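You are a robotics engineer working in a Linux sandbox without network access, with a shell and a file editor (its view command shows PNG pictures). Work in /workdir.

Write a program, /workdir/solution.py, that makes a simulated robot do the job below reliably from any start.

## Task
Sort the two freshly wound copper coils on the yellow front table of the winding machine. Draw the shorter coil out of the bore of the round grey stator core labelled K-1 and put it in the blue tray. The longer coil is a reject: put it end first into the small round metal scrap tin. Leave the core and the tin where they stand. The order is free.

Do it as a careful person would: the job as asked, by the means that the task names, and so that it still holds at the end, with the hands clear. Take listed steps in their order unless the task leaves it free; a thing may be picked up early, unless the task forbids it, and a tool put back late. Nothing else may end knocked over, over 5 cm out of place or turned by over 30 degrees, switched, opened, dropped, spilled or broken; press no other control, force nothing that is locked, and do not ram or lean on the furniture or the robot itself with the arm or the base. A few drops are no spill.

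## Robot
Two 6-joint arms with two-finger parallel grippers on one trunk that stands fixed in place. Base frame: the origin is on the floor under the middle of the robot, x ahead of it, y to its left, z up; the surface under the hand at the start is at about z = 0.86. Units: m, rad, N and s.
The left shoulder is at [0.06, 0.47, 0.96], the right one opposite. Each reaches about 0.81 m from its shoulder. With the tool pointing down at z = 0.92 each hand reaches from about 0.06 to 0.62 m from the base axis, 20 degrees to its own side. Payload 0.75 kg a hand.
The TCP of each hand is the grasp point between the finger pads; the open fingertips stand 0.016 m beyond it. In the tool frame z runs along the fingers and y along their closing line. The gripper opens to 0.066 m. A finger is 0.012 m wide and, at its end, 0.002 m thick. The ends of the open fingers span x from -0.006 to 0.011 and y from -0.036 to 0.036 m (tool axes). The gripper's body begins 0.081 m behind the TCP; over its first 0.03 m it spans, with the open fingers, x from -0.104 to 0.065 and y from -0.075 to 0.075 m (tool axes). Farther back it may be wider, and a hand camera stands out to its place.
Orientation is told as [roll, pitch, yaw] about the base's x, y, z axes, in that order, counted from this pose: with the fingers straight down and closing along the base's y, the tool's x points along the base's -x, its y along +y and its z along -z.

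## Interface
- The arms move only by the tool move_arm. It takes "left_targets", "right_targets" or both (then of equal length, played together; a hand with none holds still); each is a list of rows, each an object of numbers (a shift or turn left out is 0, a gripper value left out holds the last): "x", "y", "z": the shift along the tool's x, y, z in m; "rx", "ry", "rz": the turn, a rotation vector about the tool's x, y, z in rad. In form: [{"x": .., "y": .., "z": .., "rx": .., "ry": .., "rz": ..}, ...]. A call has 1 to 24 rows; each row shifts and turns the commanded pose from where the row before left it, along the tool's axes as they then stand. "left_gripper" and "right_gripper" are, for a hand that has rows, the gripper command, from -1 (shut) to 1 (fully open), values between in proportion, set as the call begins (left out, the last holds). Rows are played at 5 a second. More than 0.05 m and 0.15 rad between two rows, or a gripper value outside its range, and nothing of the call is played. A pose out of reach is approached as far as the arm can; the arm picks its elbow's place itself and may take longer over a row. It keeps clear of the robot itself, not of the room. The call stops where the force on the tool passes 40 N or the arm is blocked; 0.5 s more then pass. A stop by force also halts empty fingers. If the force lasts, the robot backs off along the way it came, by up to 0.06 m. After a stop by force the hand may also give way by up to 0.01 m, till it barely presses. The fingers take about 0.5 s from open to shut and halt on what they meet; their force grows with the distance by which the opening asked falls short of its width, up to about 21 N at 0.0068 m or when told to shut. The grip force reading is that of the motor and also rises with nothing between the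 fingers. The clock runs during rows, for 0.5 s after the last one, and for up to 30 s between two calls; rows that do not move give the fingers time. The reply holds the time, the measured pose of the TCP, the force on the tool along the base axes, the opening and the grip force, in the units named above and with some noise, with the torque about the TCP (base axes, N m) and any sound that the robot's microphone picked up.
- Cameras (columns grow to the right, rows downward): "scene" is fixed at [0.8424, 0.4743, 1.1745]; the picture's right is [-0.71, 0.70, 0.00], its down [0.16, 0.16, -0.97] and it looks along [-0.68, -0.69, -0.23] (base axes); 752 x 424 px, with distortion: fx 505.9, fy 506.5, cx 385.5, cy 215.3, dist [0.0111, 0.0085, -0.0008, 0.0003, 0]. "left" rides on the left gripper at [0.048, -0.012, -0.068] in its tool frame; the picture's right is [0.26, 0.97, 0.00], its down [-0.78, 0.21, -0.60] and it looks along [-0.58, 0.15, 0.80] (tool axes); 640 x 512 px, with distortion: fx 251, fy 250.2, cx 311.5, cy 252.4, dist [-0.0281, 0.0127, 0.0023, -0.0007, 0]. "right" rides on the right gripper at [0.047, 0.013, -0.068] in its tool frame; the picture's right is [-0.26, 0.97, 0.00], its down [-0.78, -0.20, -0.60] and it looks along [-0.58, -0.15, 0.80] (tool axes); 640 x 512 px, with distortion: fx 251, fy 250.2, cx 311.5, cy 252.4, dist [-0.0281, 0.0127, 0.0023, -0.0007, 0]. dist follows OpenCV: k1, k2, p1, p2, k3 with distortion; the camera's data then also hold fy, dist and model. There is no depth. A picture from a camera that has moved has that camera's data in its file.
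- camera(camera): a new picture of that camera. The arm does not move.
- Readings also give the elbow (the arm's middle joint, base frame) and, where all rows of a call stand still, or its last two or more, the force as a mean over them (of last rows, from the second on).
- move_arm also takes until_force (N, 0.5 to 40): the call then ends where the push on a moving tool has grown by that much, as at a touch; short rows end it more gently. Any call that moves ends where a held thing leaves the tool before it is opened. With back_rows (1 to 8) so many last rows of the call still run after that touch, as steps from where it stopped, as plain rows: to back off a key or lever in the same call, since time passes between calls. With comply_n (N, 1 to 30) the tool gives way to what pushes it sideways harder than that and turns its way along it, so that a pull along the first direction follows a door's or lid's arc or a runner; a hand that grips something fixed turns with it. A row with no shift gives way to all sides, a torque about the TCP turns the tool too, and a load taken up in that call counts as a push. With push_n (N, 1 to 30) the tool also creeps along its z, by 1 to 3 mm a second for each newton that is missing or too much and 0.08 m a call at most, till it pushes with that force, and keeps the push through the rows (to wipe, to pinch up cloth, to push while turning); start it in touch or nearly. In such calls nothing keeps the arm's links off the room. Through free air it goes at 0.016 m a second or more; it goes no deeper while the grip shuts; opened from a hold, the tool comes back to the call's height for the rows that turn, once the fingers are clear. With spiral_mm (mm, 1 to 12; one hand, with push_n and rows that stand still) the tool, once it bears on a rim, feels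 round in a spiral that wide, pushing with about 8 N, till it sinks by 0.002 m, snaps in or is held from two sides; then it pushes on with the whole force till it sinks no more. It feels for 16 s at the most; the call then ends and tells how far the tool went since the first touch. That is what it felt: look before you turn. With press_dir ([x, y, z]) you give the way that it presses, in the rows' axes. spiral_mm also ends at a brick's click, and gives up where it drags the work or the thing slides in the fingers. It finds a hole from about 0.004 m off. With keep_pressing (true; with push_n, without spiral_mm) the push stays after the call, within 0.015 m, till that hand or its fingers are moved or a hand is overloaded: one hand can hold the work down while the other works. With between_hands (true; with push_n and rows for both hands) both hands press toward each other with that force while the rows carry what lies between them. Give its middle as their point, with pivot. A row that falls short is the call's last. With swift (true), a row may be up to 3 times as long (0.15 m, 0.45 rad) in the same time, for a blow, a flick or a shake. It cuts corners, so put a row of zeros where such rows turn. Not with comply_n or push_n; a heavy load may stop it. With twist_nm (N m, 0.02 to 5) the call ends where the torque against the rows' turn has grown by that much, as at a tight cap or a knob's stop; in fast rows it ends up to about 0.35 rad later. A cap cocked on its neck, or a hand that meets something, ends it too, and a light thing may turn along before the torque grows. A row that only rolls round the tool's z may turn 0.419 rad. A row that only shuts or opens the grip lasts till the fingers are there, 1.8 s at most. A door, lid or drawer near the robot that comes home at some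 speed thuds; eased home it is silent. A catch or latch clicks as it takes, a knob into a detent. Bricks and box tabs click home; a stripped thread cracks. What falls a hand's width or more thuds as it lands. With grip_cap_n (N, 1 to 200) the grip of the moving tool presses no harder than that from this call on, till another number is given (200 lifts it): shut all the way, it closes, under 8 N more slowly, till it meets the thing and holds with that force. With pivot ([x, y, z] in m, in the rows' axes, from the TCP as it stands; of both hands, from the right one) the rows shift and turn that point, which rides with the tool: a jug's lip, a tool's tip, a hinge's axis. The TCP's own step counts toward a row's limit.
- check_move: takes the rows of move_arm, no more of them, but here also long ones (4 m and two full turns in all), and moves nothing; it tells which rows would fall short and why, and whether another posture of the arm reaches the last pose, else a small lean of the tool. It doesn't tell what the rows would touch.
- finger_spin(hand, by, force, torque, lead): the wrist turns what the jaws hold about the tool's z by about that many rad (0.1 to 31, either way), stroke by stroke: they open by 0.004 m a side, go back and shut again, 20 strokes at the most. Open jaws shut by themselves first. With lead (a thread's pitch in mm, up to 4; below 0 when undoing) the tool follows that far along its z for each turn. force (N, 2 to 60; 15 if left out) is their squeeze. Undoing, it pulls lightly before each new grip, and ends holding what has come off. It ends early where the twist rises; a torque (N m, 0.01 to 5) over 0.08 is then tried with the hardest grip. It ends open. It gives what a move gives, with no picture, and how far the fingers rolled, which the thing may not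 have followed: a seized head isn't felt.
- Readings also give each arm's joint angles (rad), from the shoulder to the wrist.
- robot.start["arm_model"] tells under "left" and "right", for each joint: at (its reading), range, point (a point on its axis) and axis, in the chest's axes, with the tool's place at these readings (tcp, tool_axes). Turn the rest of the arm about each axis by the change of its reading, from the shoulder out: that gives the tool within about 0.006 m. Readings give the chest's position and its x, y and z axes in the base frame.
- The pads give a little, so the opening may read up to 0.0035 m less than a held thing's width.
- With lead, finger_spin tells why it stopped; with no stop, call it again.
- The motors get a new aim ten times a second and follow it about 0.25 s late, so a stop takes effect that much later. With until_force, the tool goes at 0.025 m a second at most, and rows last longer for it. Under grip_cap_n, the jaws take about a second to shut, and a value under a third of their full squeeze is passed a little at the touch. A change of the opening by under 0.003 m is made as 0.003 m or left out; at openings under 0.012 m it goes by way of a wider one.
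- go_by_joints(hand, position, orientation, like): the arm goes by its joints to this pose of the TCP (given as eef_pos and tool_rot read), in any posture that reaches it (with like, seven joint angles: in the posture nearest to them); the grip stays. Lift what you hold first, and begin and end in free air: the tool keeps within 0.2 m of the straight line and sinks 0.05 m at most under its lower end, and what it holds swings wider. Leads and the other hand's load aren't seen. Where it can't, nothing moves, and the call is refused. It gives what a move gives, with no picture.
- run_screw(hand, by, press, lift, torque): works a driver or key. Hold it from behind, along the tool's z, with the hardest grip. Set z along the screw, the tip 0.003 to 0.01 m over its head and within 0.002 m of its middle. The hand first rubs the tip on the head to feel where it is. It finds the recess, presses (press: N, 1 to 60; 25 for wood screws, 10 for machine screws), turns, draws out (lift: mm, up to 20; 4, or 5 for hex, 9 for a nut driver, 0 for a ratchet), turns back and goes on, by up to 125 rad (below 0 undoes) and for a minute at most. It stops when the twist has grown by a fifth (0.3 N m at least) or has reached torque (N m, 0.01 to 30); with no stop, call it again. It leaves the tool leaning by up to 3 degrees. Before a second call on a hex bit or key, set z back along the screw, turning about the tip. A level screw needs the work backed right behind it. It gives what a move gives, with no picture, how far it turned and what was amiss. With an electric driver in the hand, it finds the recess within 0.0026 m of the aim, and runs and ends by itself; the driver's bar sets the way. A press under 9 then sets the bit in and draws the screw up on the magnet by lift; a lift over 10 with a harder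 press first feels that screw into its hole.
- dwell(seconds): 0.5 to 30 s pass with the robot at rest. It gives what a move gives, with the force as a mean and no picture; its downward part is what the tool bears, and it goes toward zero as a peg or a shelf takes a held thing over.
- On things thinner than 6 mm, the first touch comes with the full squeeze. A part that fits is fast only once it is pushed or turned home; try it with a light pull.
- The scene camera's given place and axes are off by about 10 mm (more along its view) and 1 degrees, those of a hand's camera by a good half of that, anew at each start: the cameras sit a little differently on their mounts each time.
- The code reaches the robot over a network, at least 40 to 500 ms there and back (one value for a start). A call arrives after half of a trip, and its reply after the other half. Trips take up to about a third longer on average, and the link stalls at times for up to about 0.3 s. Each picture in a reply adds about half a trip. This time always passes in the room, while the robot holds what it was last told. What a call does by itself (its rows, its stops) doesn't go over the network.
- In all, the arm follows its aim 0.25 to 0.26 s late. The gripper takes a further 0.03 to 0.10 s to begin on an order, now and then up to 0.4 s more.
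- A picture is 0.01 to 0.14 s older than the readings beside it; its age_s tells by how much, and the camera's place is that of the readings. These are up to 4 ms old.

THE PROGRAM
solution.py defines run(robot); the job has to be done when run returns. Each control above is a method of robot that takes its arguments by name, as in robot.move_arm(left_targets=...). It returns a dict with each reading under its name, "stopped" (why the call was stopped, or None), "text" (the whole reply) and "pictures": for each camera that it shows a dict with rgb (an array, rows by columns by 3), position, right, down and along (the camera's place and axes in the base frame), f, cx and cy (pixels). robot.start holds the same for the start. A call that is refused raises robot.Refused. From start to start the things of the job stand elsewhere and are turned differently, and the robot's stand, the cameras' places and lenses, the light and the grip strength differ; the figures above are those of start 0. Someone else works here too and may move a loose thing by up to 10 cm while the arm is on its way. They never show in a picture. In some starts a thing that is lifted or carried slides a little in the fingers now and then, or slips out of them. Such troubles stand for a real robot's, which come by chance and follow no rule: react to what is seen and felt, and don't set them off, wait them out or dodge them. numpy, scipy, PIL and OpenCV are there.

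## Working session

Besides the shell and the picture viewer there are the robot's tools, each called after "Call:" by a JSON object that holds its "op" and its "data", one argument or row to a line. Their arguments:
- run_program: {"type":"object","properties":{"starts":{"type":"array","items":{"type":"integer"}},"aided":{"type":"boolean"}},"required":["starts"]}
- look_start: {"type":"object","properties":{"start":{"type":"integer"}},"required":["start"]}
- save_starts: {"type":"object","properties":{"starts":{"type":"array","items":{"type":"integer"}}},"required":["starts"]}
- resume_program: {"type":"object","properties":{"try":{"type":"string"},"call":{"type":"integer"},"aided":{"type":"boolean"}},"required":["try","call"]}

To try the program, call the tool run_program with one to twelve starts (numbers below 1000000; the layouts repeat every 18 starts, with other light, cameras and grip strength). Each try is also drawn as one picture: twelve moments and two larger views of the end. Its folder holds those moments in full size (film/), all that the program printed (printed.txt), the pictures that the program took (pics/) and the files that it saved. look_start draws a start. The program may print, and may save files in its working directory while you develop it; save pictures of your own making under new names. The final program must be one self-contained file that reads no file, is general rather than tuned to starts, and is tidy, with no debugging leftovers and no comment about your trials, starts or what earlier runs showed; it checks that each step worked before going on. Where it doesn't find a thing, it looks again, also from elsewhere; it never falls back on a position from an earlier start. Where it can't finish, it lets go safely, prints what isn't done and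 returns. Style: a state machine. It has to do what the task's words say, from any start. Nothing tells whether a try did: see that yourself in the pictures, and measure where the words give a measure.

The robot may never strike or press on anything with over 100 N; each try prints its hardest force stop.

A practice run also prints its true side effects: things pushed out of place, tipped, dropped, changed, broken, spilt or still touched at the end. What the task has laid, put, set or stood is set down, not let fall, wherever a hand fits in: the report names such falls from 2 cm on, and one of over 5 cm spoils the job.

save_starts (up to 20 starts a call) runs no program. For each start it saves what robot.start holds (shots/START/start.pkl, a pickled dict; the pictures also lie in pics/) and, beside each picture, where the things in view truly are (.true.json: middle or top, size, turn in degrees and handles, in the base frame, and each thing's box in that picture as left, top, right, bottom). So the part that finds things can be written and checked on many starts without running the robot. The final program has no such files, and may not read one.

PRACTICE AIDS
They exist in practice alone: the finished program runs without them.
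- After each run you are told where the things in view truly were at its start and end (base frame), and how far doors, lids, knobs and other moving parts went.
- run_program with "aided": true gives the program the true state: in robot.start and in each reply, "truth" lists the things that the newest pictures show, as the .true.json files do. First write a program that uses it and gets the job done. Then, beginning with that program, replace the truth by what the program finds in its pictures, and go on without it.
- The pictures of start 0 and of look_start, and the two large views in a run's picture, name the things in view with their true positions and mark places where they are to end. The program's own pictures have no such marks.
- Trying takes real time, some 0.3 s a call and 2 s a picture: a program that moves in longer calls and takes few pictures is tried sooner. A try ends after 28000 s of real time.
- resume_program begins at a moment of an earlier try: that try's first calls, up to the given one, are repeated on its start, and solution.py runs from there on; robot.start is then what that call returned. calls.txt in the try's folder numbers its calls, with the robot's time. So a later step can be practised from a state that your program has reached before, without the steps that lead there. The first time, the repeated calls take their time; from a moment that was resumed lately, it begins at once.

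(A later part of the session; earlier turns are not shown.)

```bash
cd /workdir/dev && cat p4_job.py
```

```text
# ---------------------------------------------------------------- the job

class Trouble(Exception):
    """A step did not go as planned."""


class Job:
    """The state machine. Each state is a method that returns the next state."""

    def __init__(self, robot):
        self.robot = robot
        self.arms = {name: Arm(name, robot.start) for name in ('right', 'left')}
        self.belief = Belief(self.arms)
        self.coils, self.glimpses = {}, []
        self.panel = None
        self.tries = dict.fromkeys(GOAL, 0)
        self.setbacks, self.goal_confirmed = 0, False
        self.name = self.goal = self.arm = self.plan = self.load = None

    def run(self):
        state = self.begin
        while state:
            try:
                state = state()
            except (Trouble, self.robot.Refused) as trouble:
                print(f'{state.__name__}: {trouble}')
                state = self.recover

    # Looking

    def picture(self, arm):
        return View(self.robot.camera(camera=arm.name)['pictures'][arm.name])

    def take_in(self, arm, view):
        """Update what is known from a picture. Returns the names of the things that were measured in it."""
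        view.hide_fingers(arm.mount, arm.opening)
        found = self.belief.observe(arm, view)
        places = self.belief.places
        if self.panel is None and 'core' in places:
            self.panel = np.r_[places['core'][:2], 0] + PANEL
        seen = find_coils(view, places)
        if self.load:
            self.load.follow(view)
            seen.pop(self.name, None)
        for name, coil in list(self.coils.items()):
            share = copper_share(view, coil, places)
            if (share is not None and share < 0.5) or any(new.distance(coil.centre) < 0 for new in seen.values()):
                del self.coils[name]
        self.coils.update(seen)
        self.glimpses = [] if self.load else glimpses(view, self.coils.values())
        return found | set(seen)

    def look(self, arm):
        return self.take_in(arm, self.picture(arm))

    def look_from(self, arm, pos):
        self.travel(arm, np.array(pos), LOOK_DOWN)
        self.look(arm)

    def look_at(self, spot):
        """Look down on a spot with the nearest hand that gets over it."""
        pos = np.r_[spot[:2], TABLE_Z] + OVERLOOK
        for arm in sorted(self.arms.values(), key=lambda arm: np.linalg.norm(arm.pose()[0] - pos)):
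            if arm.reach(pos, LOOK_DOWN) is not None:
                self.look_from(arm, pos)
                return

    def look_for_goal(self):
        """Whether a new picture shows the goal. The goal is confirmed only if it shows where it was seen before."""
        before = self.belief.places.get(self.goal, np.full(3, np.inf))
        found = self.goal in self.look(self.arm)
        if found:
            self.goal_confirmed = np.linalg.norm(self.belief.places[self.goal][:2] - before[:2]) < 0.012
        return found

    def planner(self, without=None):
        coils = [coil for name, coil in self.coils.items() if name != without]
        return Planner(self.belief.places, coils, np.zeros(3) if self.panel is None else self.panel)

    def done(self, name):
        return name in self.coils and self.coils[name].where == GOAL[name]

    # Moving

    def call(self, arm, rows, **options):
        reply = self.robot.move_arm(**{arm.name + '_targets': rows}, **options)
        for each in self.arms.values():
            each.read(reply)
        if reply['stopped'] or 'out of reach' in reply['text']:
            arm.command = arm.q.copy()
            raise Trouble(reply['stopped'] or 'a pose was out of reach')
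        if self.load and self.arm.opening < EMPTY_OPENING:
            raise Trouble('the coil has left the fingers')

    def follow(self, arm, way):
        if way is None:
            raise Trouble('there is no way to the next pose')
        rows = arm.rows(way)
        rows.append((STILL, rows[-1][1]))
        for part in np.array_split(np.arange(len(rows)), (len(rows) + 23) // 24):
            arm.command = rows[part[-1]][1]
            self.call(arm, [rows[i][0] for i in part])

    def straight(self, arm, pos, axes, step=0.012, tolerance=np.inf):
        """Go along a straight line, then correct until the readings show the tool within the tolerance."""
        way = arm.line(arm.q, pos, axes, step)
        self.follow(arm, way)
        for _ in range(2):
            if np.linalg.norm(arm.pose()[0] - pos) > tolerance:
                self.follow(arm, way[-1:])

    def rise(self, arm, height):
        pos, axes = arm.pose()
        if height > pos[2]:
            self.straight(arm, np.r_[pos[:2], height], axes)

    def travel(self, arm, pos, axes):
        """Go over everything to a pose, with the other arm out of the way."""
        for other in self.arms.values():
            if other is not arm:
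                self.park(other)
        self.follow(arm, self.planner().way(arm, pos, axes, self.load and self.load.coil))

    def park(self, arm):
        pos = PARK * [1, arm.side, 1]
        if np.linalg.norm(arm.pose()[0] - pos) > 0.04:
            self.follow(arm, self.planner().way(arm, pos, LOOK_DOWN, None))

    def grip(self, arm, opening):
        self.call(arm, [STILL] * 4, **{arm.name + '_gripper': 2 * opening / FULL_OPENING - 1})

    def close_in(self, near, tolerance):
        """One step toward the pose that lies near over the planned one. True if the hand stands there already."""
        arm, plan = self.arm, self.plan
        pos, axes = arm.pose()
        miss, turn = plan.pos + near * UP - pos, np.linalg.norm(rotvec(axes.T @ plan.axes))
        if np.linalg.norm(miss[:2]) < tolerance and abs(miss[2]) < 0.012 and turn < 0.07:
            return True
        if np.linalg.norm(miss[:2]) < 0.025 and turn < 0.25 and abs(miss[2]) < 0.08:
            self.straight(arm, plan.pos + near * UP, plan.axes, tolerance=0.8 * tolerance)
        else:
            self.travel(arm, plan.pos + HOVER * UP, plan.axes)
        return False

    def let_go(self):
        """Open a little, rise clear and open fully."""
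        arm, self.load = self.arm, None
        if EMPTY_OPENING < arm.opening < RELEASE_OPENING - 0.003:
            self.grip(arm, RELEASE_OPENING)
        self.rise(arm, TABLE_Z + 0.135)
        self.grip(arm, FULL_OPENING)

    # States

    def begin(self):
        """Find each hand camera's place on its hand and take in a first picture."""
        for name, arm in self.arms.items():
            view = View(self.robot.start['pictures'][name])
            for lookout in LOOKOUTS[name]:
                pos, fit = locate_camera(view, arm.mount, arm.opening)
                if fit > 0.5:
                    arm.mount = (pos, arm.mount[1])
                    break
                self.travel(arm, np.array(lookout), LOOK_DOWN)
                view = self.picture(arm)
            self.take_in(arm, view)
        return self.choose

    def choose(self):
        """Take up the first coil that is not yet in its place."""
        names = [name for name in GOAL if not self.done(name) and self.tries[name] < MAX_TRIES]
        if not names:
            return self.finish
        if names[0] != self.name:
            self.name, self.goal, self.glimpses = names[0], GOAL[names[0]], []
        self.tries[self.name] += 1
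        self.setbacks = 0
        return self.search

    def search(self):
        """Look at each glimpse of copper and from one lookout after another until the coil and all things are known."""
        hands = ('left', 'right') if self.name == 'short' else ('right', 'left')
        lookouts = [(self.arms[hand], LOOKOUTS[hand][i]) for i in range(len(LOOKOUTS['left'])) for hand in hands]
        visited = []
        while lookouts:
            spots = [spot for spot in self.glimpses if all(np.linalg.norm(spot - old) > 0.025 for old in visited)]
            if spots and self.name not in self.coils and len(visited) < MAX_GLIMPSES:
                visited.append(spots[0])
                self.look_at(spots[0])
            else:
                self.look_from(*lookouts.pop(0))
            if self.done(self.name):
                return self.choose
            if self.name in self.coils and len(self.belief.places) == len(TOP):
                return self.approach
        if self.name in self.coils and self.goal in self.belief.places:
            return self.approach
        self.tries[self.name] += MAX_TRIES // 2
        raise Trouble(f'the {self.name} coil or the {self.goal} is not found')

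    def approach(self):
        """Bring the open hand just over the coil, looking and planning anew after each step."""
        seen = set()
        for tolerance in np.linspace(0.0045, 0.009, 8):
            if self.name not in self.coils or self.goal not in self.belief.places or self.done(self.name):
                return self.choose
            self.plan = self.planner(without=self.name).grasp(self.coils[self.name], self.arms.values(), self.goal)
            if self.plan is None:
                raise Trouble(f'there is no grasp for the {self.name} coil')
            self.arm = self.plan.arm
            if self.close_in(0.035, tolerance) and self.name in seen:
                return self.grasp
            seen = self.look(self.arm)
        raise Trouble(f'the hand does not get over the {self.name} coil')

    def grasp(self):
        """Go down round the coil, see that it is still there, and close."""
        arm, plan = self.arm, self.plan
        if plan.opening < FULL_OPENING:
            self.grip(arm, plan.opening)
        self.straight(arm, plan.pos, plan.axes, 0.007, tolerance=0.004)
        self.look(arm)
        expected, coil = plan.held.carried(*arm.pose()), self.coils.get(self.name)
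        if coil is None or np.linalg.norm(coil.centre - expected.centre) > 0.013:
            raise Trouble(f'the {self.name} coil is not between the fingers')
        self.grip(arm, 0.0)
        if not GRIP_RANGE[0] < arm.opening < GRIP_RANGE[1]:
            raise Trouble(f'the fingers stopped at {arm.opening:.3f} m')
        view = self.picture(arm)
        view.hide_fingers(arm.mount, arm.opening)
        coil = replace(coil, axis=coil.axis * np.sign(coil.axis @ expected.axis))
        self.load = Load(coil.gripped(*arm.pose()), view, arm.mount)
        return self.lift

    def lift(self):
        """Draw the coil up and out; one that leans in the bore comes out away from both walls."""
        coil = self.coils.pop(self.name)
        pos, axes = self.arm.pose()
        self.straight(self.arm, pos + 0.07 * (unit(UP - coil.axis) if coil.upright else UP), axes, 0.008)
        self.look(self.arm)
        self.goal_confirmed = False
        return self.carry

    def carry(self):
        """Bring the coil just over its goal, looking at both and planning anew after each step."""
        for tolerance in np.linspace(0.006, 0.012, 8):
            if self.goal not in self.belief.places:
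                return self.sight_goal
            self.plan = self.planner().placing(self.arm, self.load.coil, self.goal)
            if self.plan is None:
                break
            if self.close_in(HOVER, tolerance * (2 if self.goal == 'tray' else 1)):
                return self.set_down if self.goal_confirmed else self.sight_goal
            self.look_for_goal()
        print(f'carry: the {self.name} coil cannot be brought over the {self.goal}')
        return self.put_aside

    def sight_goal(self):
        """The goal is hidden or has moved: look for it from a step farther back, then from the lookouts."""
        arm = self.arm
        pos, axes = arm.pose()
        back = pos - 0.05 * level(heading_of(arm.camera()[1][:, 2])) + 0.015 * UP
        self.setbacks += 1
        for pos, axes in [(back, axes)] + [(np.array(pos), LOOK_DOWN) for pos in LOOKOUTS[arm.name]]:
            if self.setbacks <= MAX_SETBACKS and arm.reach(pos, axes) is not None:
                self.travel(arm, pos, axes)
                if self.look_for_goal():
                    return self.carry
        print(f'sight_goal: the {self.goal} is not found')
        return self.put_aside

    def set_down(self):
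        """Lower the coil onto the floor of its goal and let go. A stop a little early is a touchdown, too."""
        try:
            self.straight(self.arm, self.plan.pos, self.plan.axes, 0.007)
        except Trouble as trouble:
            print(f'set_down: {trouble}')
        miss = self.arm.pose()[0] - self.plan.pos
        if np.linalg.norm(miss[:2]) > 0.015 or miss[2] > 0.025:
            raise Trouble(f'the {self.name} coil has not come down in the {self.goal}')
        self.let_go()
        return self.inspect

    def inspect(self):
        """Look down on the goal to see where the coil has come to rest."""
        self.look_at(self.belief.places[self.goal])
        return self.choose

    def put_aside(self):
        """Lay the coil on a free spot of the table, or else on what is under it."""
        self.setbacks = max(self.setbacks, MAX_SETBACKS)
        for _ in range(2 * MAX_SETBACKS - self.setbacks):
            self.plan = self.planner().placing(self.arm, self.load.coil, 'table')
            if self.plan is None or self.close_in(HOVER, 0.02):
                break
            self.look(self.arm)
        pos, axes = self.arm.pose()
        points = np.vstack([self.load.coil.points(), *hand_points(RELEASE_OPENING)]) @ axes.T + pos
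        self.straight(self.arm, pos - UP * (points[:, 2] - ground(points[:, :2], self.belief.places)).min(), axes, 0.007)
        self.let_go()
        return self.choose

    def recover(self):
        """After trouble: with the coil in hand rise and try again, or lay it aside; without it, clear the hand."""
        self.setbacks += 1
        if self.arm is None or self.setbacks > 3 * MAX_SETBACKS:
            return self.choose
        if self.load and self.arm.opening > EMPTY_OPENING and self.setbacks <= 2 * MAX_SETBACKS:
            self.coils.pop(self.name, None)
            self.rise(self.arm, TABLE_Z + 0.14)
            self.look(self.arm)
            return self.carry if self.setbacks <= MAX_SETBACKS else self.put_aside
        self.let_go()
        return self.choose

    def finish(self):
        for name, goal in GOAL.items():
            if not self.done(name):
                print(f'Not done: the {name} coil is not in the {goal}.')
        for arm in self.arms.values():
            try:
                self.park(arm)
            except (Trouble, self.robot.Refused) as trouble:
                print(f'The {arm.name} hand is not parked: {trouble}')


def run(robot):
    Job(robot).run()
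```

View /workdir/pics/m.png

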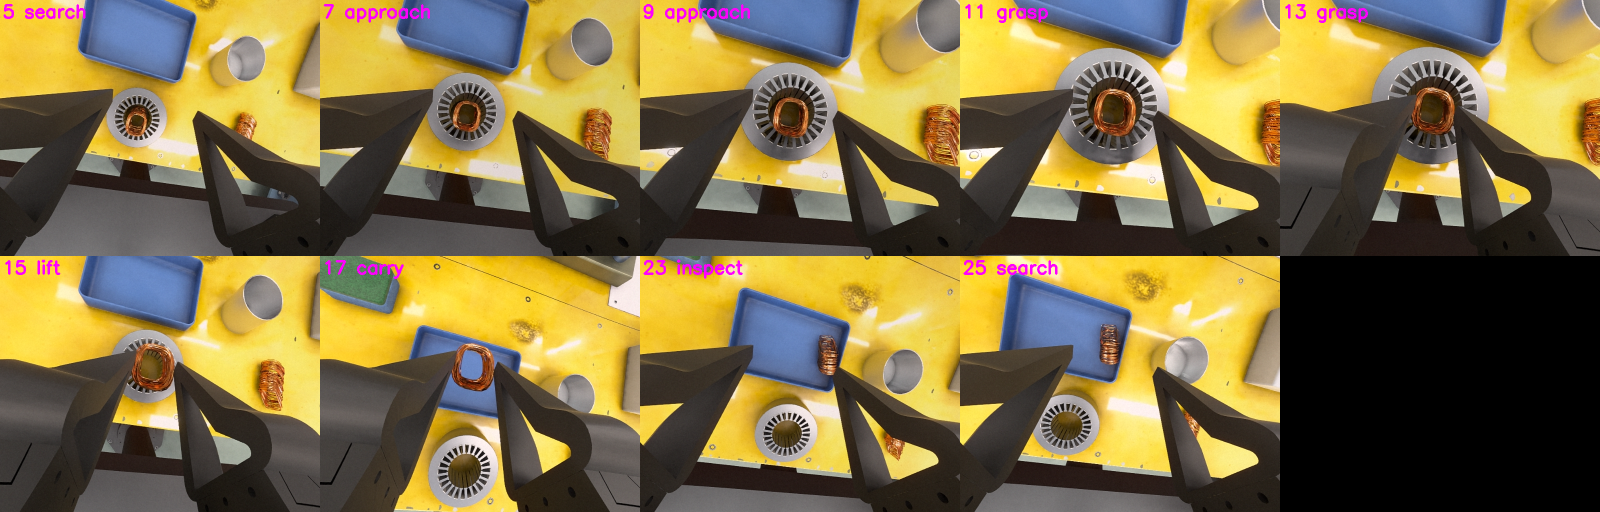

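Call:
{"op": "run_program", "data": {
  "starts": [26,27,28,29,30,31,32,43],
  "aided": true
}}

```text
start 26: the program ran to its end; ended at 144 s after 54 calls; force stops 0; side effects: none; picture: runs/012_start26/film.png
truly, at the start (base frame, m): short copper coil middle [0.417, 0.07, 0.892], turned -90.0 degrees; coil tray top [0.572, 0.067, 0.863], turned 98.0 degrees; tall copper coil middle [0.44, -0.179, 0.876], turned -90.0 degrees; scrap tin middle [0.556, -0.11, 0.887], turned -82.0 degrees; bare stator core middle [0.42, 0.07, 0.88], turned -90.0 degrees; coil tray middle [0.572, 0.067, 0.874], turned 100.0 degrees; start button middle [0.612, -0.335, 0.925], slid to -0.0 (shut 0.0, open 0.005); index button middle [0.612, -0.41, 0.925], slid to -0.0 (shut 0.0, open 0.005)
truly, at the end (base frame, m): short copper coil middle [0.567, 0.07, 0.882], turned 24.0 degrees; coil tray top [0.572, 0.067, 0.863], turned 98.0 degrees; tall copper coil middle [0.558, -0.105, 0.898], turned 162.0 degrees; scrap tin middle [0.556, -0.11, 0.887], turned -80.0 degrees; bare stator core middle [0.42, 0.069, 0.88], turned -90.0 degrees; air valve middle [0.344, -0.44, 0.675], turned to 90.0 degrees (shut 0.0, open 90.0)
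truly, parts that move: start button slides from 0 (shut) to 5 (open) mm: -0 at the start, -0 to -0 on the way, -0 at the end; index button slides from 0 (shut) to 5 (open) mm: -0 at the start, -0 to -0 on the way, -0 at the end; air valve turns from 0 (shut) to 90 (open) degrees: 90 at the start, 90 to 90 on the way, 90 at the end; station dial turns from 0 (shut) to 150 (open) degrees: 0 at the start, 0 to 0 on the way, 0 at the end; turns dial turns from 0 (shut) to 120 (open) degrees: 60 at the start, 60 to 60 on the way, 60 at the end; forms switch turns from 0 (shut) to 90 (open) degrees: 0 at the start, 0 to 0 on the way, 0 at the end

start 27: the program ran to its end; ended at 149 s after 52 calls; force stops 0; side effects: none; picture: runs/012_start27/film.png
truly, at the start (base frame, m): short copper coil middle [0.367, 0.07, 0.892], turned -90.0 degrees; coil tray top [0.517, 0.163, 0.863], turned 90.0 degrees; tall copper coil middle [0.39, -0.179, 0.876], turned -90.0 degrees; scrap tin middle [0.494, -0.005, 0.887], turned 103.0 degrees; bare stator core middle [0.37, 0.07, 0.88], turned -90.0 degrees; coil tray middle [0.517, 0.163, 0.874], turned 92.0 degrees; start button middle [0.562, -0.335, 0.925], slid to -0.0 (shut 0.0, open 0.005); sponge middle [0.63, 0.3, 0.876]
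truly, at the end (base frame, m): short copper coil middle [0.519, 0.157, 0.882], turned 20.0 degrees; coil tray top [0.517, 0.163, 0.863], turned 89.0 degrees; tall copper coil middle [0.49, -0.005, 0.898], turned -113.0 degrees; scrap tin middle [0.495, -0.006, 0.887], turned 105.0 degrees; bare stator core middle [0.37, 0.07, 0.88], turned -90.0 degrees; start button middle [0.562, -0.335, 0.925], slid to -0.0 (shut 0.0, open 0.005); index button middle [0.562, -0.41, 0.925], slid to -0.0 (shut 0.0, open 0.005); coil tray middle [0.517, 0.163, 0.874], turned 91.0 degrees; reset button middle [0.562, -0.485, 0.925], slid to -0.0 (shut 0.0, open 0.005); station dial middle [0.622, -0.332, 0.926], turned to 0.0 degrees (shut 0.0, open 150.0); turns dial middle [0.622, -0.407, 0.926], turned to 60.0 degrees (shut 0.0, open 120.0); air valve middle [0.294, -0.44, 0.675], turned to 90.0 degrees (shut 0.0, open 90.0); sponge middle [0.63, 0.3, 0.876]; forms switch middle [0.622, -0.482, 0.926], turned to 0.0 degrees (shut 0.0, open 90.0)
truly, parts that move: start button slides from 0 (shut) to 5 (open) mm: -0 at the start, -0 to -0 on the way, -0 at the end; index button slides from 0 (shut) to 5 (open) mm: -0 at the start, -0 to -0 on the way, -0 at the end; station dial turns from 0 (shut) to 150 (open) degrees: 0 at the start, 0 to 0 on the way, 0 at the end; reset button slides from 0 (shut) to 5 (open) mm: -0 at the start, -0 to -0 on the way, -0 at the end; turns dial turns from 0 (shut) to 120 (open) degrees: 60 at the start, 60 to 60 on the way, 60 at the end; air valve turns from 0 (shut) to 90 (open) degrees: 90 at the start, 90 to 90 on the way, 90 at the end; forms switch turns from 0 (shut) to 90 (open) degrees: 0 at the start, 0 to 0 on the way, 0 at the end

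start 28: the program ran to its end; ended at 140 s after 48 calls; force stops 0; side effects: none; picture: runs/012_start28/film.png
truly, at the start (base frame, m): short copper coil middle [0.367, 0.02, 0.892], turned -90.0 degrees; coil tray top [0.52, 0.05, 0.863], turned -92.0 degrees; tall copper coil middle [0.39, -0.229, 0.876], turned -90.0 degrees; scrap tin middle [0.375, -0.107, 0.887], turned -23.0 degrees; bare stator core middle [0.37, 0.02, 0.88], turned -90.0 degrees; coil tray middle [0.52, 0.05, 0.874], turned -90.0 degrees; start button middle [0.562, -0.385, 0.925], slid to -0.0 (shut 0.0, open 0.005); station dial middle [0.622, -0.382, 0.926], turned to 0.0 degrees (shut 0.0, open 150.0)
truly, at the end (base frame, m): short copper coil middle [0.522, 0.046, 0.882], turned 11.0 degrees; coil tray top [0.52, 0.05, 0.863], turned -92.0 degrees; tall copper coil middle [0.376, -0.103, 0.898], turned 169.0 degrees; scrap tin middle [0.376, -0.108, 0.887], turned -23.0 degrees; bare stator core middle [0.37, 0.02, 0.88], turned -90.0 degrees; air valve middle [0.294, -0.49, 0.675], turned to 90.0 degrees (shut 0.0, open 90.0); coil tray middle [0.52, 0.05, 0.874], turned -90.0 degrees
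truly, parts that move: start button slides from 0 (shut) to 5 (open) mm: -0 at the start, -0 to -0 on the way, -0 at the end; station dial turns from 0 (shut) to 150 (open) degrees: 0 at the start, 0 to 0 on the way, 0 at the end; reset button slides from 0 (shut) to 5 (open) mm: -0 at the start, -0 to -0 on the way, -0 at the end; turns dial turns from 0 (shut) to 120 (open) degrees: 60 at the start, 60 to 60 on the way, 60 at the end; index button slides from 0 (shut) to 5 (open) mm: -0 at the start, -0 to -0 on the way, -0 at the end; air valve turns from 0 (shut) to 90 (open) degrees: 90 at the start, 90 to 90 on the way, 90 at the end

start 29: the program ran to its end; ended at 142 s after 50 calls; force stops 0; side effects: none; picture: runs/012_start29/film.png
truly, at the start (base frame, m): short copper coil middle [0.367, 0.07, 0.892], turned -90.0 degrees; coil tray top [0.524, 0.094, 0.863], turned 75.0 degrees; tall copper coil middle [0.39, -0.179, 0.876], turned -90.0 degrees; scrap tin middle [0.362, -0.057, 0.887], turned -115.0 degrees; bare stator core middle [0.37, 0.07, 0.88], turned -90.0 degrees; coil tray middle [0.524, 0.094, 0.874], turned 77.0 degrees; start button middle [0.562, -0.335, 0.925], slid to -0.0 (shut 0.0, open 0.005)
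truly, at the end (base frame, m): short copper coil middle [0.524, 0.085, 0.882], turned 0.0 degrees; coil tray top [0.524, 0.094, 0.863], turned 75.0 degrees; tall copper coil middle [0.363, -0.053, 0.898], turned 164.0 degrees; scrap tin middle [0.362, -0.058, 0.887], turned -115.0 degrees; bare stator core middle [0.37, 0.07, 0.88], turned -90.0 degrees; start button middle [0.562, -0.335, 0.925], slid to -0.0 (shut 0.0, open 0.005); station dial middle [0.622, -0.332, 0.926], turned to 0.0 degrees (shut 0.0, open 150.0); coil tray middle [0.524, 0.094, 0.874], turned 77.0 degrees; air valve middle [0.294, -0.44, 0.675], turned to 90.0 degrees (shut 0.0, open 90.0); sponge middle [0.63, 0.3, 0.876]
truly, parts that move: start button slides from 0 (shut) to 5 (open) mm: -0 at the start, -0 to -0 on the way, -0 at the end; index button slides from 0 (shut) to 5 (open) mm: -0 at the start, -0 to -0 on the way, -0 at the end; station dial turns from 0 (shut) to 150 (open) degrees: 0 at the start, 0 to 0 on the way, 0 at the end; turns dial turns from 0 (shut) to 120 (open) degrees: 60 at the start, 60 to 60 on the way, 60 at the end; air valve turns from 0 (shut) to 90 (open) degrees: 90 at the start, 90 to 90 on the way, 90 at the end; emergency stop slides from 0 (shut) to 9 (open) mm: 0 at the start, 0 to 0 on the way, 0 at the end; forms switch turns from 0 (shut) to 90 (open) degrees: 0 at the start, 0 to 0 on the way, 0 at the end

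start 30: the program ran to its end; ended at 251 s after 80 calls; force stops 0; side effects: none; picture: runs/012_start30/film.png
truly, at the start (base frame, m): short copper coil middle [0.317, 0.07, 0.892], turned -90.0 degrees; coil tray top [0.47, 0.1, 0.863], turned -92.0 degrees; tall copper coil middle [0.34, -0.179, 0.876], turned -90.0 degrees; scrap tin middle [0.353, -0.079, 0.887], turned -63.0 degrees; bare stator core middle [0.32, 0.07, 0.88], turned -90.0 degrees; coil tray middle [0.47, 0.1, 0.874], turned -90.0 degrees; start button middle [0.512, -0.335, 0.925], slid to -0.0 (shut 0.0, open 0.005); station dial middle [0.572, -0.332, 0.926], turned to 0.0 degrees (shut 0.0, open 150.0); index button middle [0.512, -0.41, 0.925], slid to -0.0 (shut 0.0, open 0.005); turns dial middle [0.572, -0.407, 0.926], turned to 60.0 degrees (shut 0.0, open 120.0); reset button middle [0.512, -0.485, 0.925], slid to -0.0 (shut 0.0, open 0.005); sponge middle [0.58, 0.3, 0.876]; forms switch middle [0.572, -0.482, 0.926], turned to 0.0 degrees (shut 0.0, open 90.0)
truly, at the end (base frame, m): short copper coil middle [0.476, 0.089, 0.882], turned 7.0 degrees; coil tray top [0.47, 0.1, 0.863], turned -92.0 degrees; tall copper coil middle [0.355, -0.073, 0.898], turned 172.0 degrees; scrap tin middle [0.354, -0.078, 0.887], turned -63.0 degrees; start button middle [0.512, -0.335, 0.925], slid to -0.0 (shut 0.0, open 0.005); index button middle [0.512, -0.41, 0.925], slid to -0.0 (shut 0.0, open 0.005); bare stator core middle [0.32, 0.07, 0.88], turned -90.0 degrees; reset button middle [0.512, -0.485, 0.925], slid to -0.0 (shut 0.0, open 0.005); station dial middle [0.572, -0.332, 0.926], turned to 0.0 degrees (shut 0.0, open 150.0); turns dial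 middle [0.572, -0.407, 0.926], turned to 60.0 degrees (shut 0.0, open 120.0); coil tray middle [0.47, 0.1, 0.874], turned -90.0 degrees; forms switch middle [0.572, -0.482, 0.926], turned to 0.0 degrees (shut 0.0, open 90.0); sponge middle [0.58, 0.3, 0.876]; emergency stop middle [0.51, -0.615, 0.949], slid to 0.0 (shut 0.0, open 0.009); clamps switch middle [0.572, -0.557, 0.926], turned to 0.0 degrees (shut 0.0, open 90.0)
truly, parts that move: start button slides from 0 (shut) to 5 (open) mm: -0 at the start, -0 to -0 on the way, -0 at the end; station dial turns from 0 (shut) to 150 (open) degrees: 0 at the start, 0 to 0 on the way, 0 at the end; index button slides from 0 (shut) to 5 (open) mm: -0 at the start, -0 to -0 on the way, -0 at the end; turns dial turns from 0 (shut) to 120 (open) degrees: 60 at the start, 60 to 60 on the way, 60 at the end; reset button slides from 0 (shut) to 5 (open) mm: -0 at the start, -0 to -0 on the way, -0 at the end; forms switch turns from 0 (shut) to 90 (open) degrees: 0 at the start, 0 to 0 on the way, 0 at the end; emergency stop slides from 0 (shut) to 9 (open) mm: 0 at the start, 0 to 0 on the way, 0 at the end; clamps switch turns from 0 (shut) to 90 (open) degrees: 0 at the start, 0 to 0 on the way, 0 at the end
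lift: stopped in row 6 (left hand): the held thing left the tool; the commanded pose is now the measured one
lift: stopped in row 8 (left hand): the held thing left the tool; the commanded pose is now the measured one

start 31: the program ran to its end; ended at 163 s after 54 calls; force stops 0; side effects: none; picture: runs/012_start31/film.png
truly, at the start (base frame, m): short copper coil middle [0.367, 0.07, 0.892], turned -90.0 degrees; coil tray top [0.52, 0.107, 0.863], turned 93.0 degrees; tall copper coil middle [0.39, -0.179, 0.876], turned -90.0 degrees; scrap tin middle [0.508, -0.067, 0.887], turned 161.0 degrees; bare stator core middle [0.37, 0.07, 0.88], turned -90.0 degrees; coil tray middle [0.52, 0.107, 0.874], turned 95.0 degrees; start button middle [0.562, -0.335, 0.925], slid to -0.0 (shut 0.0, open 0.005); index button middle [0.562, -0.41, 0.925], slid to -0.0 (shut 0.0, open 0.005); station dial middle [0.622, -0.332, 0.926], turned to 0.0 degrees (shut 0.0, open 150.0); turns dial middle [0.622, -0.407, 0.926], turned to 60.0 degrees (shut 0.0, open 120.0)
truly, at the end (base frame, m): short copper coil middle [0.522, 0.101, 0.882], turned 20.0 degrees; coil tray top [0.52, 0.107, 0.863], turned 93.0 degrees; tall copper coil middle [0.507, -0.063, 0.898], turned -177.0 degrees; scrap tin middle [0.508, -0.068, 0.887], turned 162.0 degrees; bare stator core middle [0.37, 0.07, 0.88], turned -90.0 degrees; start button middle [0.562, -0.335, 0.925], slid to -0.0 (shut 0.0, open 0.005); index button middle [0.562, -0.41, 0.925], slid to -0.0 (shut 0.0, open 0.005); reset button middle [0.562, -0.485, 0.925], slid to -0.0 (shut 0.0, open 0.005); station dial middle [0.622, -0.332, 0.926], turned to 0.0 degrees (shut 0.0, open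 150.0); coil tray middle [0.52, 0.107, 0.874], turned 95.0 degrees; turns dial middle [0.622, -0.407, 0.926], turned to 60.0 degrees (shut 0.0, open 120.0); air valve middle [0.294, -0.44, 0.675], turned to 90.0 degrees (shut 0.0, open 90.0); sponge middle [0.63, 0.3, 0.876]; forms switch middle [0.622, -0.482, 0.926], turned to 0.0 degrees (shut 0.0, open 90.0)
truly, parts that move: start button slides from 0 (shut) to 5 (open) mm: -0 at the start, -0 to -0 on the way, -0 at the end; index button slides from 0 (shut) to 5 (open) mm: -0 at the start, -0 to -0 on the way, -0 at the end; station dial turns from 0 (shut) to 150 (open) degrees: 0 at the start, 0 to 0 on the way, 0 at the end; turns dial turns from 0 (shut) to 120 (open) degrees: 60 at the start, 60 to 60 on the way, 60 at the end; reset button slides from 0 (shut) to 5 (open) mm: -0 at the start, -0 to -0 on the way, -0 at the end; forms switch turns from 0 (shut) to 90 (open) degrees: 0 at the start, 0 to 0 on the way, 0 at the end; air valve turns from 0 (shut) to 90 (open) degrees: 90 at the start, 90 to 90 on the way, 90 at the end

start 32: the program ran to its end; ended at 159 s after 48 calls; force stops 0; side effects: none; picture: runs/012_start32/film.png
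truly, at the start (base frame, m): short copper coil middle [0.367, 0.07, 0.892], turned -90.0 degrees; coil tray top [0.52, 0.1, 0.863], turned -92.0 degrees; tall copper coil middle [0.39, -0.179, 0.876], turned -90.0 degrees; scrap tin middle [0.439, -0.093, 0.887], turned 106.0 degrees; bare stator core middle [0.37, 0.07, 0.88], turned -90.0 degrees; coil tray middle [0.52, 0.1, 0.874], turned -90.0 degrees; start button middle [0.562, -0.335, 0.925], slid to -0.0 (shut 0.0, open 0.005); station dial middle [0.622, -0.332, 0.926], turned to 0.0 degrees (shut 0.0, open 150.0)
truly, at the end (base frame, m): short copper coil middle [0.519, 0.095, 0.882], turned 20.0 degrees; coil tray top [0.52, 0.1, 0.863], turned -92.0 degrees; tall copper coil middle [0.441, -0.09, 0.898], turned 155.0 degrees; scrap tin middle [0.439, -0.094, 0.887], turned 106.0 degrees; bare stator core middle [0.37, 0.07, 0.88], turned -90.0 degrees; start button middle [0.562, -0.335, 0.925], slid to -0.0 (shut 0.0, open 0.005); station dial middle [0.622, -0.332, 0.926], turned to 0.0 degrees (shut 0.0, open 150.0); coil tray middle [0.52, 0.1, 0.874], turned -90.0 degrees; sponge middle [0.63, 0.3, 0.876]
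truly, parts that move: start button slides from 0 (shut) to 5 (open) mm: -0 at the start, -0 to -0 on the way, -0 at the end; station dial turns from 0 (shut) to 150 (open) degrees: 0 at the start, 0 to 0 on the way, 0 at the end; turns dial turns from 0 (shut) to 120 (open) degrees: 60 at the start, 60 to 60 on the way, 60 at the end; air valve turns from 0 (shut) to 90 (open) degrees: 90 at the start, 90 to 90 on the way, 90 at the end; emergency stop slides from 0 (shut) to 9 (open) mm: 0 at the start, 0 to 0 on the way, 0 at the end; right cupboard door turns from 0 (shut) to 105 (open) degrees: 0 at the start, 0 to 0 on the way, 0 at the end; index button slides from 0 (shut) to 5 (open) mm: -0 at the start, -0 to -0 on the way, -0 at the end; reset button slides from 0 (shut) to 5 (open) mm: -0 at the start, -0 to -0 on the way, -0 at the end

start 43: the program ran to its end; ended at 151 s after 51 calls; force stops 0; side effects: none; picture: runs/012_start43/film.png
truly, at the start (base frame, m): short copper coil middle [0.417, 0.02, 0.892], turned -90.0 degrees; coil tray top [0.566, 0.077, 0.863], turned -91.0 degrees; tall copper coil middle [0.44, -0.229, 0.876], turned -90.0 degrees; scrap tin middle [0.539, -0.149, 0.887], turned -93.0 degrees; bare stator core middle [0.42, 0.02, 0.88], turned -90.0 degrees; coil tray middle [0.566, 0.077, 0.874], turned -89.0 degrees; start button middle [0.612, -0.385, 0.925], slid to -0.0 (shut 0.0, open 0.005)
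truly, at the end (base frame, m): short copper coil middle [0.567, 0.068, 0.882], turned 20.0 degrees; coil tray top [0.566, 0.077, 0.863], turned -91.0 degrees; tall copper coil middle [0.541, -0.146, 0.898], turned 157.0 degrees; scrap tin middle [0.539, -0.151, 0.887], turned -93.0 degrees; bare stator core middle [0.42, 0.02, 0.88], turned -90.0 degrees; start button middle [0.612, -0.385, 0.925], slid to -0.0 (shut 0.0, open 0.005); index button middle [0.612, -0.46, 0.925], slid to -0.0 (shut 0.0, open 0.005)
truly, parts that move: start button slides from 0 (shut) to 5 (open) mm: -0 at the start, -0 to -0 on the way, -0 at the end; index button slides from 0 (shut) to 5 (open) mm: -0 at the start, -0 to -0 on the way, -0 at the end; station dial turns from 0 (shut) to 150 (open) degrees: 0 at the start, 0 to 0 on the way, 0 at the end; turns dial turns from 0 (shut) to 120 (open) degrees: 60 at the start, 60 to 60 on the way, 60 at the end; reset button slides from 0 (shut) to 5 (open) mm: -0 at the start, -0 to -0 on the way, -0 at the end; forms switch turns from 0 (shut) to 90 (open) degrees: 0 at the start, 0 to 0 on the way, 0 at the end
```

```bash
cd /workdir/dev && python rep.py 012_start30 | cut -c1-220 | tail -90
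```

```text
0  r   SEE core[-2.5  5. ] tin[-5.   4.4] short:core[-3.4  2.2 -1.8]35/-72 long:table[-8.   5.2  2. ]1/0
0  l   SEE core[-10.3   3.8] tin[-8.3  4.2] tray[-15.6   5. ] long:table[-9.9  6.2  2. ]4/0 short:core[-10.4   3.9  -2.4]-3/-78
1 search/look_from/travel r 16 p [ 263.  -242.7 1107.9] F [ 8.  11.3  9. ] o 66.0  
2 search/look_from/travel r 15 p [ 238.1 -320.9 1082.3] F [4.8 8.4 7.6] o 66.0  
3 search/look_from/travel l 16 p [ 332.4   64.7 1060.5] F [  6.5 -11.6   6.5] o 66.0  
4 search/look_from/travel l 16 p [ 380.1   59.7 1043.3] F [  7.3 -14.    5.9] o 66.0  
5 search/look_from/look l   SEE core[-4.7  1.4] tray[-5.5  1.4] short:core[-6.6  1.2 -1.8]2/-72
6 approach/close_in/travel l 5 p [295.   71.1 987.8] F [  5.8 -17.9   0.7] o 66.0  
7 approach/look/picture l   SEE core[-3.1  0.9] tin[-3.6  1.4] short:core[-3.8  1.1 -2.2]-3/-76
8 approach/close_in/straight l 5 p [300.1  73.5 950.3] F [-0.8 -2.4  5.2] o 66.0  
9 approach/look/picture l   SEE core[-2.9  0.9] tin[-3.7  1.1] short:core[-3.7  1.  -2.2]-2/-76
10 grasp/straight/follow l 6 p [301.8  72.6 916.2] F [ 1.5 -2.5  6.6] o 66.0   c [-6.1  1.4 26.5] ang -25 -90.0 15
11 grasp/look/picture l   SEE core[-3.3  0.4] tin[-3.7  0.7] short:core[-3.9  0.6 -2.3]-3/-76
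12 grasp/grip/call l 4 p [301.7  73.2 915.4] F [ 0.7 -3.4  7.6] o 32.4   c [-5.9  0.5 25.6] ang -26 -94.0 14
14 lift/straight/follow l 10 p [295.9  74.4 954.6] F [-0.8  1.5 -1.4] o 0.0 stopped in row 6 (left hand): the held thing left the tool; the commanded pose is now the measured one  c [-26.8   2.6  59.4] ang -25 -97.0 15
15 recover/let_go/rise l 5 p [295.4  74.2 994.3] F [ 1.3 -0.2 -9.6] o 0.0  
16 recover/let_go/grip l 4 p [295.   73.8 997.2] F [ 1.9 -5.9 -4.4] o 65.5  
17 search/look_from/travel l 5 p [ 380.    59.8 1048.9] F [-10.9  18.5  -8.3] o 65.5  
18 search/look_from/look l   SEE core[-3.6  1. ] tray[-4.2  0.5] short:core[-5.5  0.7 -1.7]-8/-72
19 approach/close_in/travel l 5 p [296.4  73.4 988.7] F [  5.5 -17.6  -0.4] o 65.5  
20 approach/look/picture l   SEE core[-3.2  0.6] tin[-3.5  1.2] short:core[-4.   0.4 -2.1]-12/-75
21 approach/close_in/straight l 5 p [300.2  74.2 952.1] F [ 0.1 -2.1  6.5] o 65.5  
22 approach/look/picture l   SEE core[-3.2  0.4] tin[-3.7  0.6] short:core[-3.9  0.2 -2.2]-12/-76
23 grasp/straight/follow l 6 p [300.7  73.6 917.3] F [-0.7 -3.   6. ] o 65.5   c [-6.1 -0.7 27.9] ang -25 -97.0 15
24 grasp/look/picture l   SEE core[-3.   0.3] tin[-3.8  0.4] short:core[-3.7  0.1 -2.2]-12/-76
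25 grasp/grip/call l 4 p [300.8  73.9 916.7] F [-3.   4.4  4.2] o 32.9   c [-5.7 -0.4 27.5] ang -25 -97.0 15
27 lift/straight/follow l 10 p [293.5  74.7 970.2] F [-1.7  2.2 -2. ] o 0.0 stopped in row 8 (left hand): the held thing left the tool; the commanded pose is now the measured one  c [-27.5  -1.9  68.7] ang -2 -84.0 38
28 recover/let_go/rise l 4 p [293.6  74.8 995.1] F [ 1.6 -0.7 -8.6] o 0.0  
29 recover/let_go/grip l 4 p [293.9  74.6 997.3] F [ 3.  -3.6 -7.6] o 66.0  
30 search/look_from/travel l 6 p [ 379.4   59.8 1050.3] F [-11.2  19.1  -7.6] o 66.0  
31 search/look_from/look l   SEE core[-3.4  0.9] tray[-3.9  0.1] short:core[ -0.5   0.5 -10.5]-167/-79
32 approach/close_in/travel l 5 p [318.8  69.  988.5] F [  6.2 -19.7   0.7] o 66.0  
33 approach/look/picture l   SEE core[-3.1  0.6] tin[-3.3  0.6] tray[-4.1 -0.2] short:core[ -1.6   0.6 -10.8]-150/-83
34 approach/close_in/travel l 4 p [315.7  69.7 993. ] F [-4.5 19.4 -3.2] o 66.0  
35 approach/look/picture l   SEE core[-3.3  0.7] tray[-4.6 -0. ] short:core[ -1.8   0.7 -10.8]-148/-83
36 approach/close_in/straight l 5 p [314.2  68.4 951.1] F [ 0.6 -2.6  5.4] o 66.0  
37 approach/look/picture l   SEE core[-3.6  0.4] tray[-5.2 -0.3] short:core[ -2.1   0.3 -10.8]-149/-83
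38 grasp/straight/follow l 6 p [315.8  70.  915.8] F [-0.5 -3.4  6.5] o 66.0   c [-9.1 -0.8 12.9] ang -2 -84.0 38
39 grasp/look/picture l   SEE core[-3.2  0.2] short:core[ -2.5   0.6 -10.8]-117/-83
40 grasp/grip/call l 4 p [316.2  69.8 915.2] F [-1.1 -4.2  6.9] o 35.5   c [-7.5 -0.4 12.2] ang -3 -74.0 37
42 lift/straight/follow l 10 p [318.2  73.3 981.6] F [ 0.6 -0.6 -8.7] o 35.5   c [-7.6 -0.7 12.6] ang -3 -74.0 37
43 lift/look/picture l   SEE core[-3.5  0.4] tray[-4.9 -0.5] held [-15.1  -0.   21.2] -46
44 carry/close_in/travel l 15 p [382.8  99.4 987.7] F [ 17.5 -15.8   2.8] o 35.3   c [-7.6 -2.1 12.5] ang -77 -36.0 89
45 carry/close_in/travel l 14 p [465.6 126.7 959.6] F [ 2.6 -1.   6.1] o 34.8   c [-5.5 -2.2 12. ] ang -13 5.0 122
46 carry/look_for_goal/look l   SEE tray[-3.5 -1.1] held [-15.1  -0.   21.2] -46
47 set_down/straight/follow l 12 p [467.7 122.7 892.3] F [ 3.6 -1.1 10. ] o 33.8   c [-7.9 -0.3 12.9] ang -11 6.0 123
48 set_down/let_go/grip l 4 p [465.3 123.4 883.6] F [-3.   0.8  3.8] o 48.0  
49 set_down/let_go/rise l 11 p [465.1 123.1 991.7] F [ 0.5 -0.7 -9.7] o 48.0  
50 set_down/let_go/grip l 4 p [465.5 122.7 992.7] F [ 3.5 -0.8  1.6] o 66.0  
51 inspect/look_at/look_from l 20 p [ 425.5   98.6 1020.8] F [ 3.5 -5.  -4.8] o 66.0  
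52 inspect/look_at/look_from l   SEE core[-3.2  1.1] tray[-3.4 -0.3] short:tray[-4.   4.1 -1. ]-84/0
53 search/look_from/travel l 12 p [ 238.4  322.3 1082.5] F [ 6.6 -9.6  6.7] o 66.0  
54 search/look_from/travel r 10 p [ 378.6 -149.  1047. ] F [-10.2 -12.6  -5.4] o 66.0  
55 search/look_from/look r   SEE tin[-2.1  3. ] tray[-2.5  0.6] long:table[-3.1  3.9  2. ]2/0
56 approach/close_in/travel r 5 p [ 324.2 -174.6  955. ] F [ 8.6 14.5 -0.5] o 66.0  
57 approach/look/picture r   SEE tin[-1.9  3. ] long:table[-3.8  2.8  2. ]1/0
58 approach/close_in/straight r 5 p [ 323.3 -177.   915.5] F [0.9 2.1 7.6] o 66.0  
59 approach/look/picture r   SEE tin[-2.1  3.2] long:table[-3.5  2.   2. ]2/0
60 grasp/straight/follow r 6 p [ 323.3 -178.6  879.4] F [-0.4  2.7  6.9] o 66.0   c [11.1 -2.4 10.3] ang 60 -90.0 90
61 grasp/look/picture r   SEE
62 grasp/grip/call r 4 p [ 323.4 -179.2  879.1] F [-3.1 -5.5  3.5] o 36.0   c [11.6 -1.   9. ] ang 60 86.0 90
64 lift/straight/follow r 10 p [ 324.2 -181.3  946.2] F [  1.5  -0.4 -10.8] o 36.0   c [11.1 -0.1 10.1] ang 60 98.0 90
65 lift/look/picture r   SEE tin[-1.7  3. ] held [10.9 -0.   7.5] 60
66 carry/close_in/travel r 17 p [ 343.  -135.4  991.8] F [ -4.2 -11.9  -2.2] o 36.0   c [12.5 -0.5 10.8] ang 59 -137.0 108
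67 carry/close_in/travel r 17 p [355.5 -75.9 999. ] F [ -4.  -15.9  -3.3] o 36.0   c [11.7  0.  10.9] ang 40 180.0 170
68 carry/look_for_goal/look r   SEE held [10.9 -0.   7.5] 60
69 sight_goal/travel/follow r 3 p [ 306.4  -66.2 1008. ] F [ 1.9  4.9 -7.5] o 36.0   c [10.1  0.5  9.7] ang 39 180.0 169
70 sight_goal/look_for_goal/look r   SEE tin[-2.1  2.2] tray[-2.3  0.9] held [10.9 -0.   7.5] 60
71 carry/close_in/travel r 3 p [355.3 -77.6 997.1] F [-0.7  4.2  5.4] o 36.0   c [11.8 -0.1  9.4] ang 39 -180.0 169
72 carry/look_for_goal/look r   SEE held [10.9 -0.   7.5] 60
73 set_down/straight/follow r 11 p [358.7 -77.8 928.3] F [-1.4  3.7 10.4] o 36.0   c [11.6  0.1  8.5] ang 39 -180.0 169
74 set_down/let_go/grip r 4 p [358.4 -77.5 928. ] F [-1.  -3.4 -0.3] o 48.0  
75 set_down/let_go/rise r 7 p [358.5 -77.5 989.1] F [ 0.1  0.3 -9.3] o 48.0  
76 set_down/let_go/grip r 4 p [358.6 -77.1 990.2] F [ 0.8  2.1 -8.3] o 66.0  
77 inspect/look_at/look_from r 16 p [ 336.7  -80.5 1004.3] F [-0.1  0.1 -8.7] o 66.0  
78 inspect/look_at/look_from r 15 p [ 310.7  -77.3 1021.4] F [-0.3  0.  -8.5] o 66.0  
79 inspect/look_at/look_from r   SEE core[-2.   1.6] tin[-3.2  2.1] tray[-2.3  0.8] long:tin[-5.1  0.8 -1.6]-77/-60
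80 finish/park/follow r 11 p [ 238.9 -321.9 1080.2] F [ 5.2 10.5  5. ] o 66.0  
```

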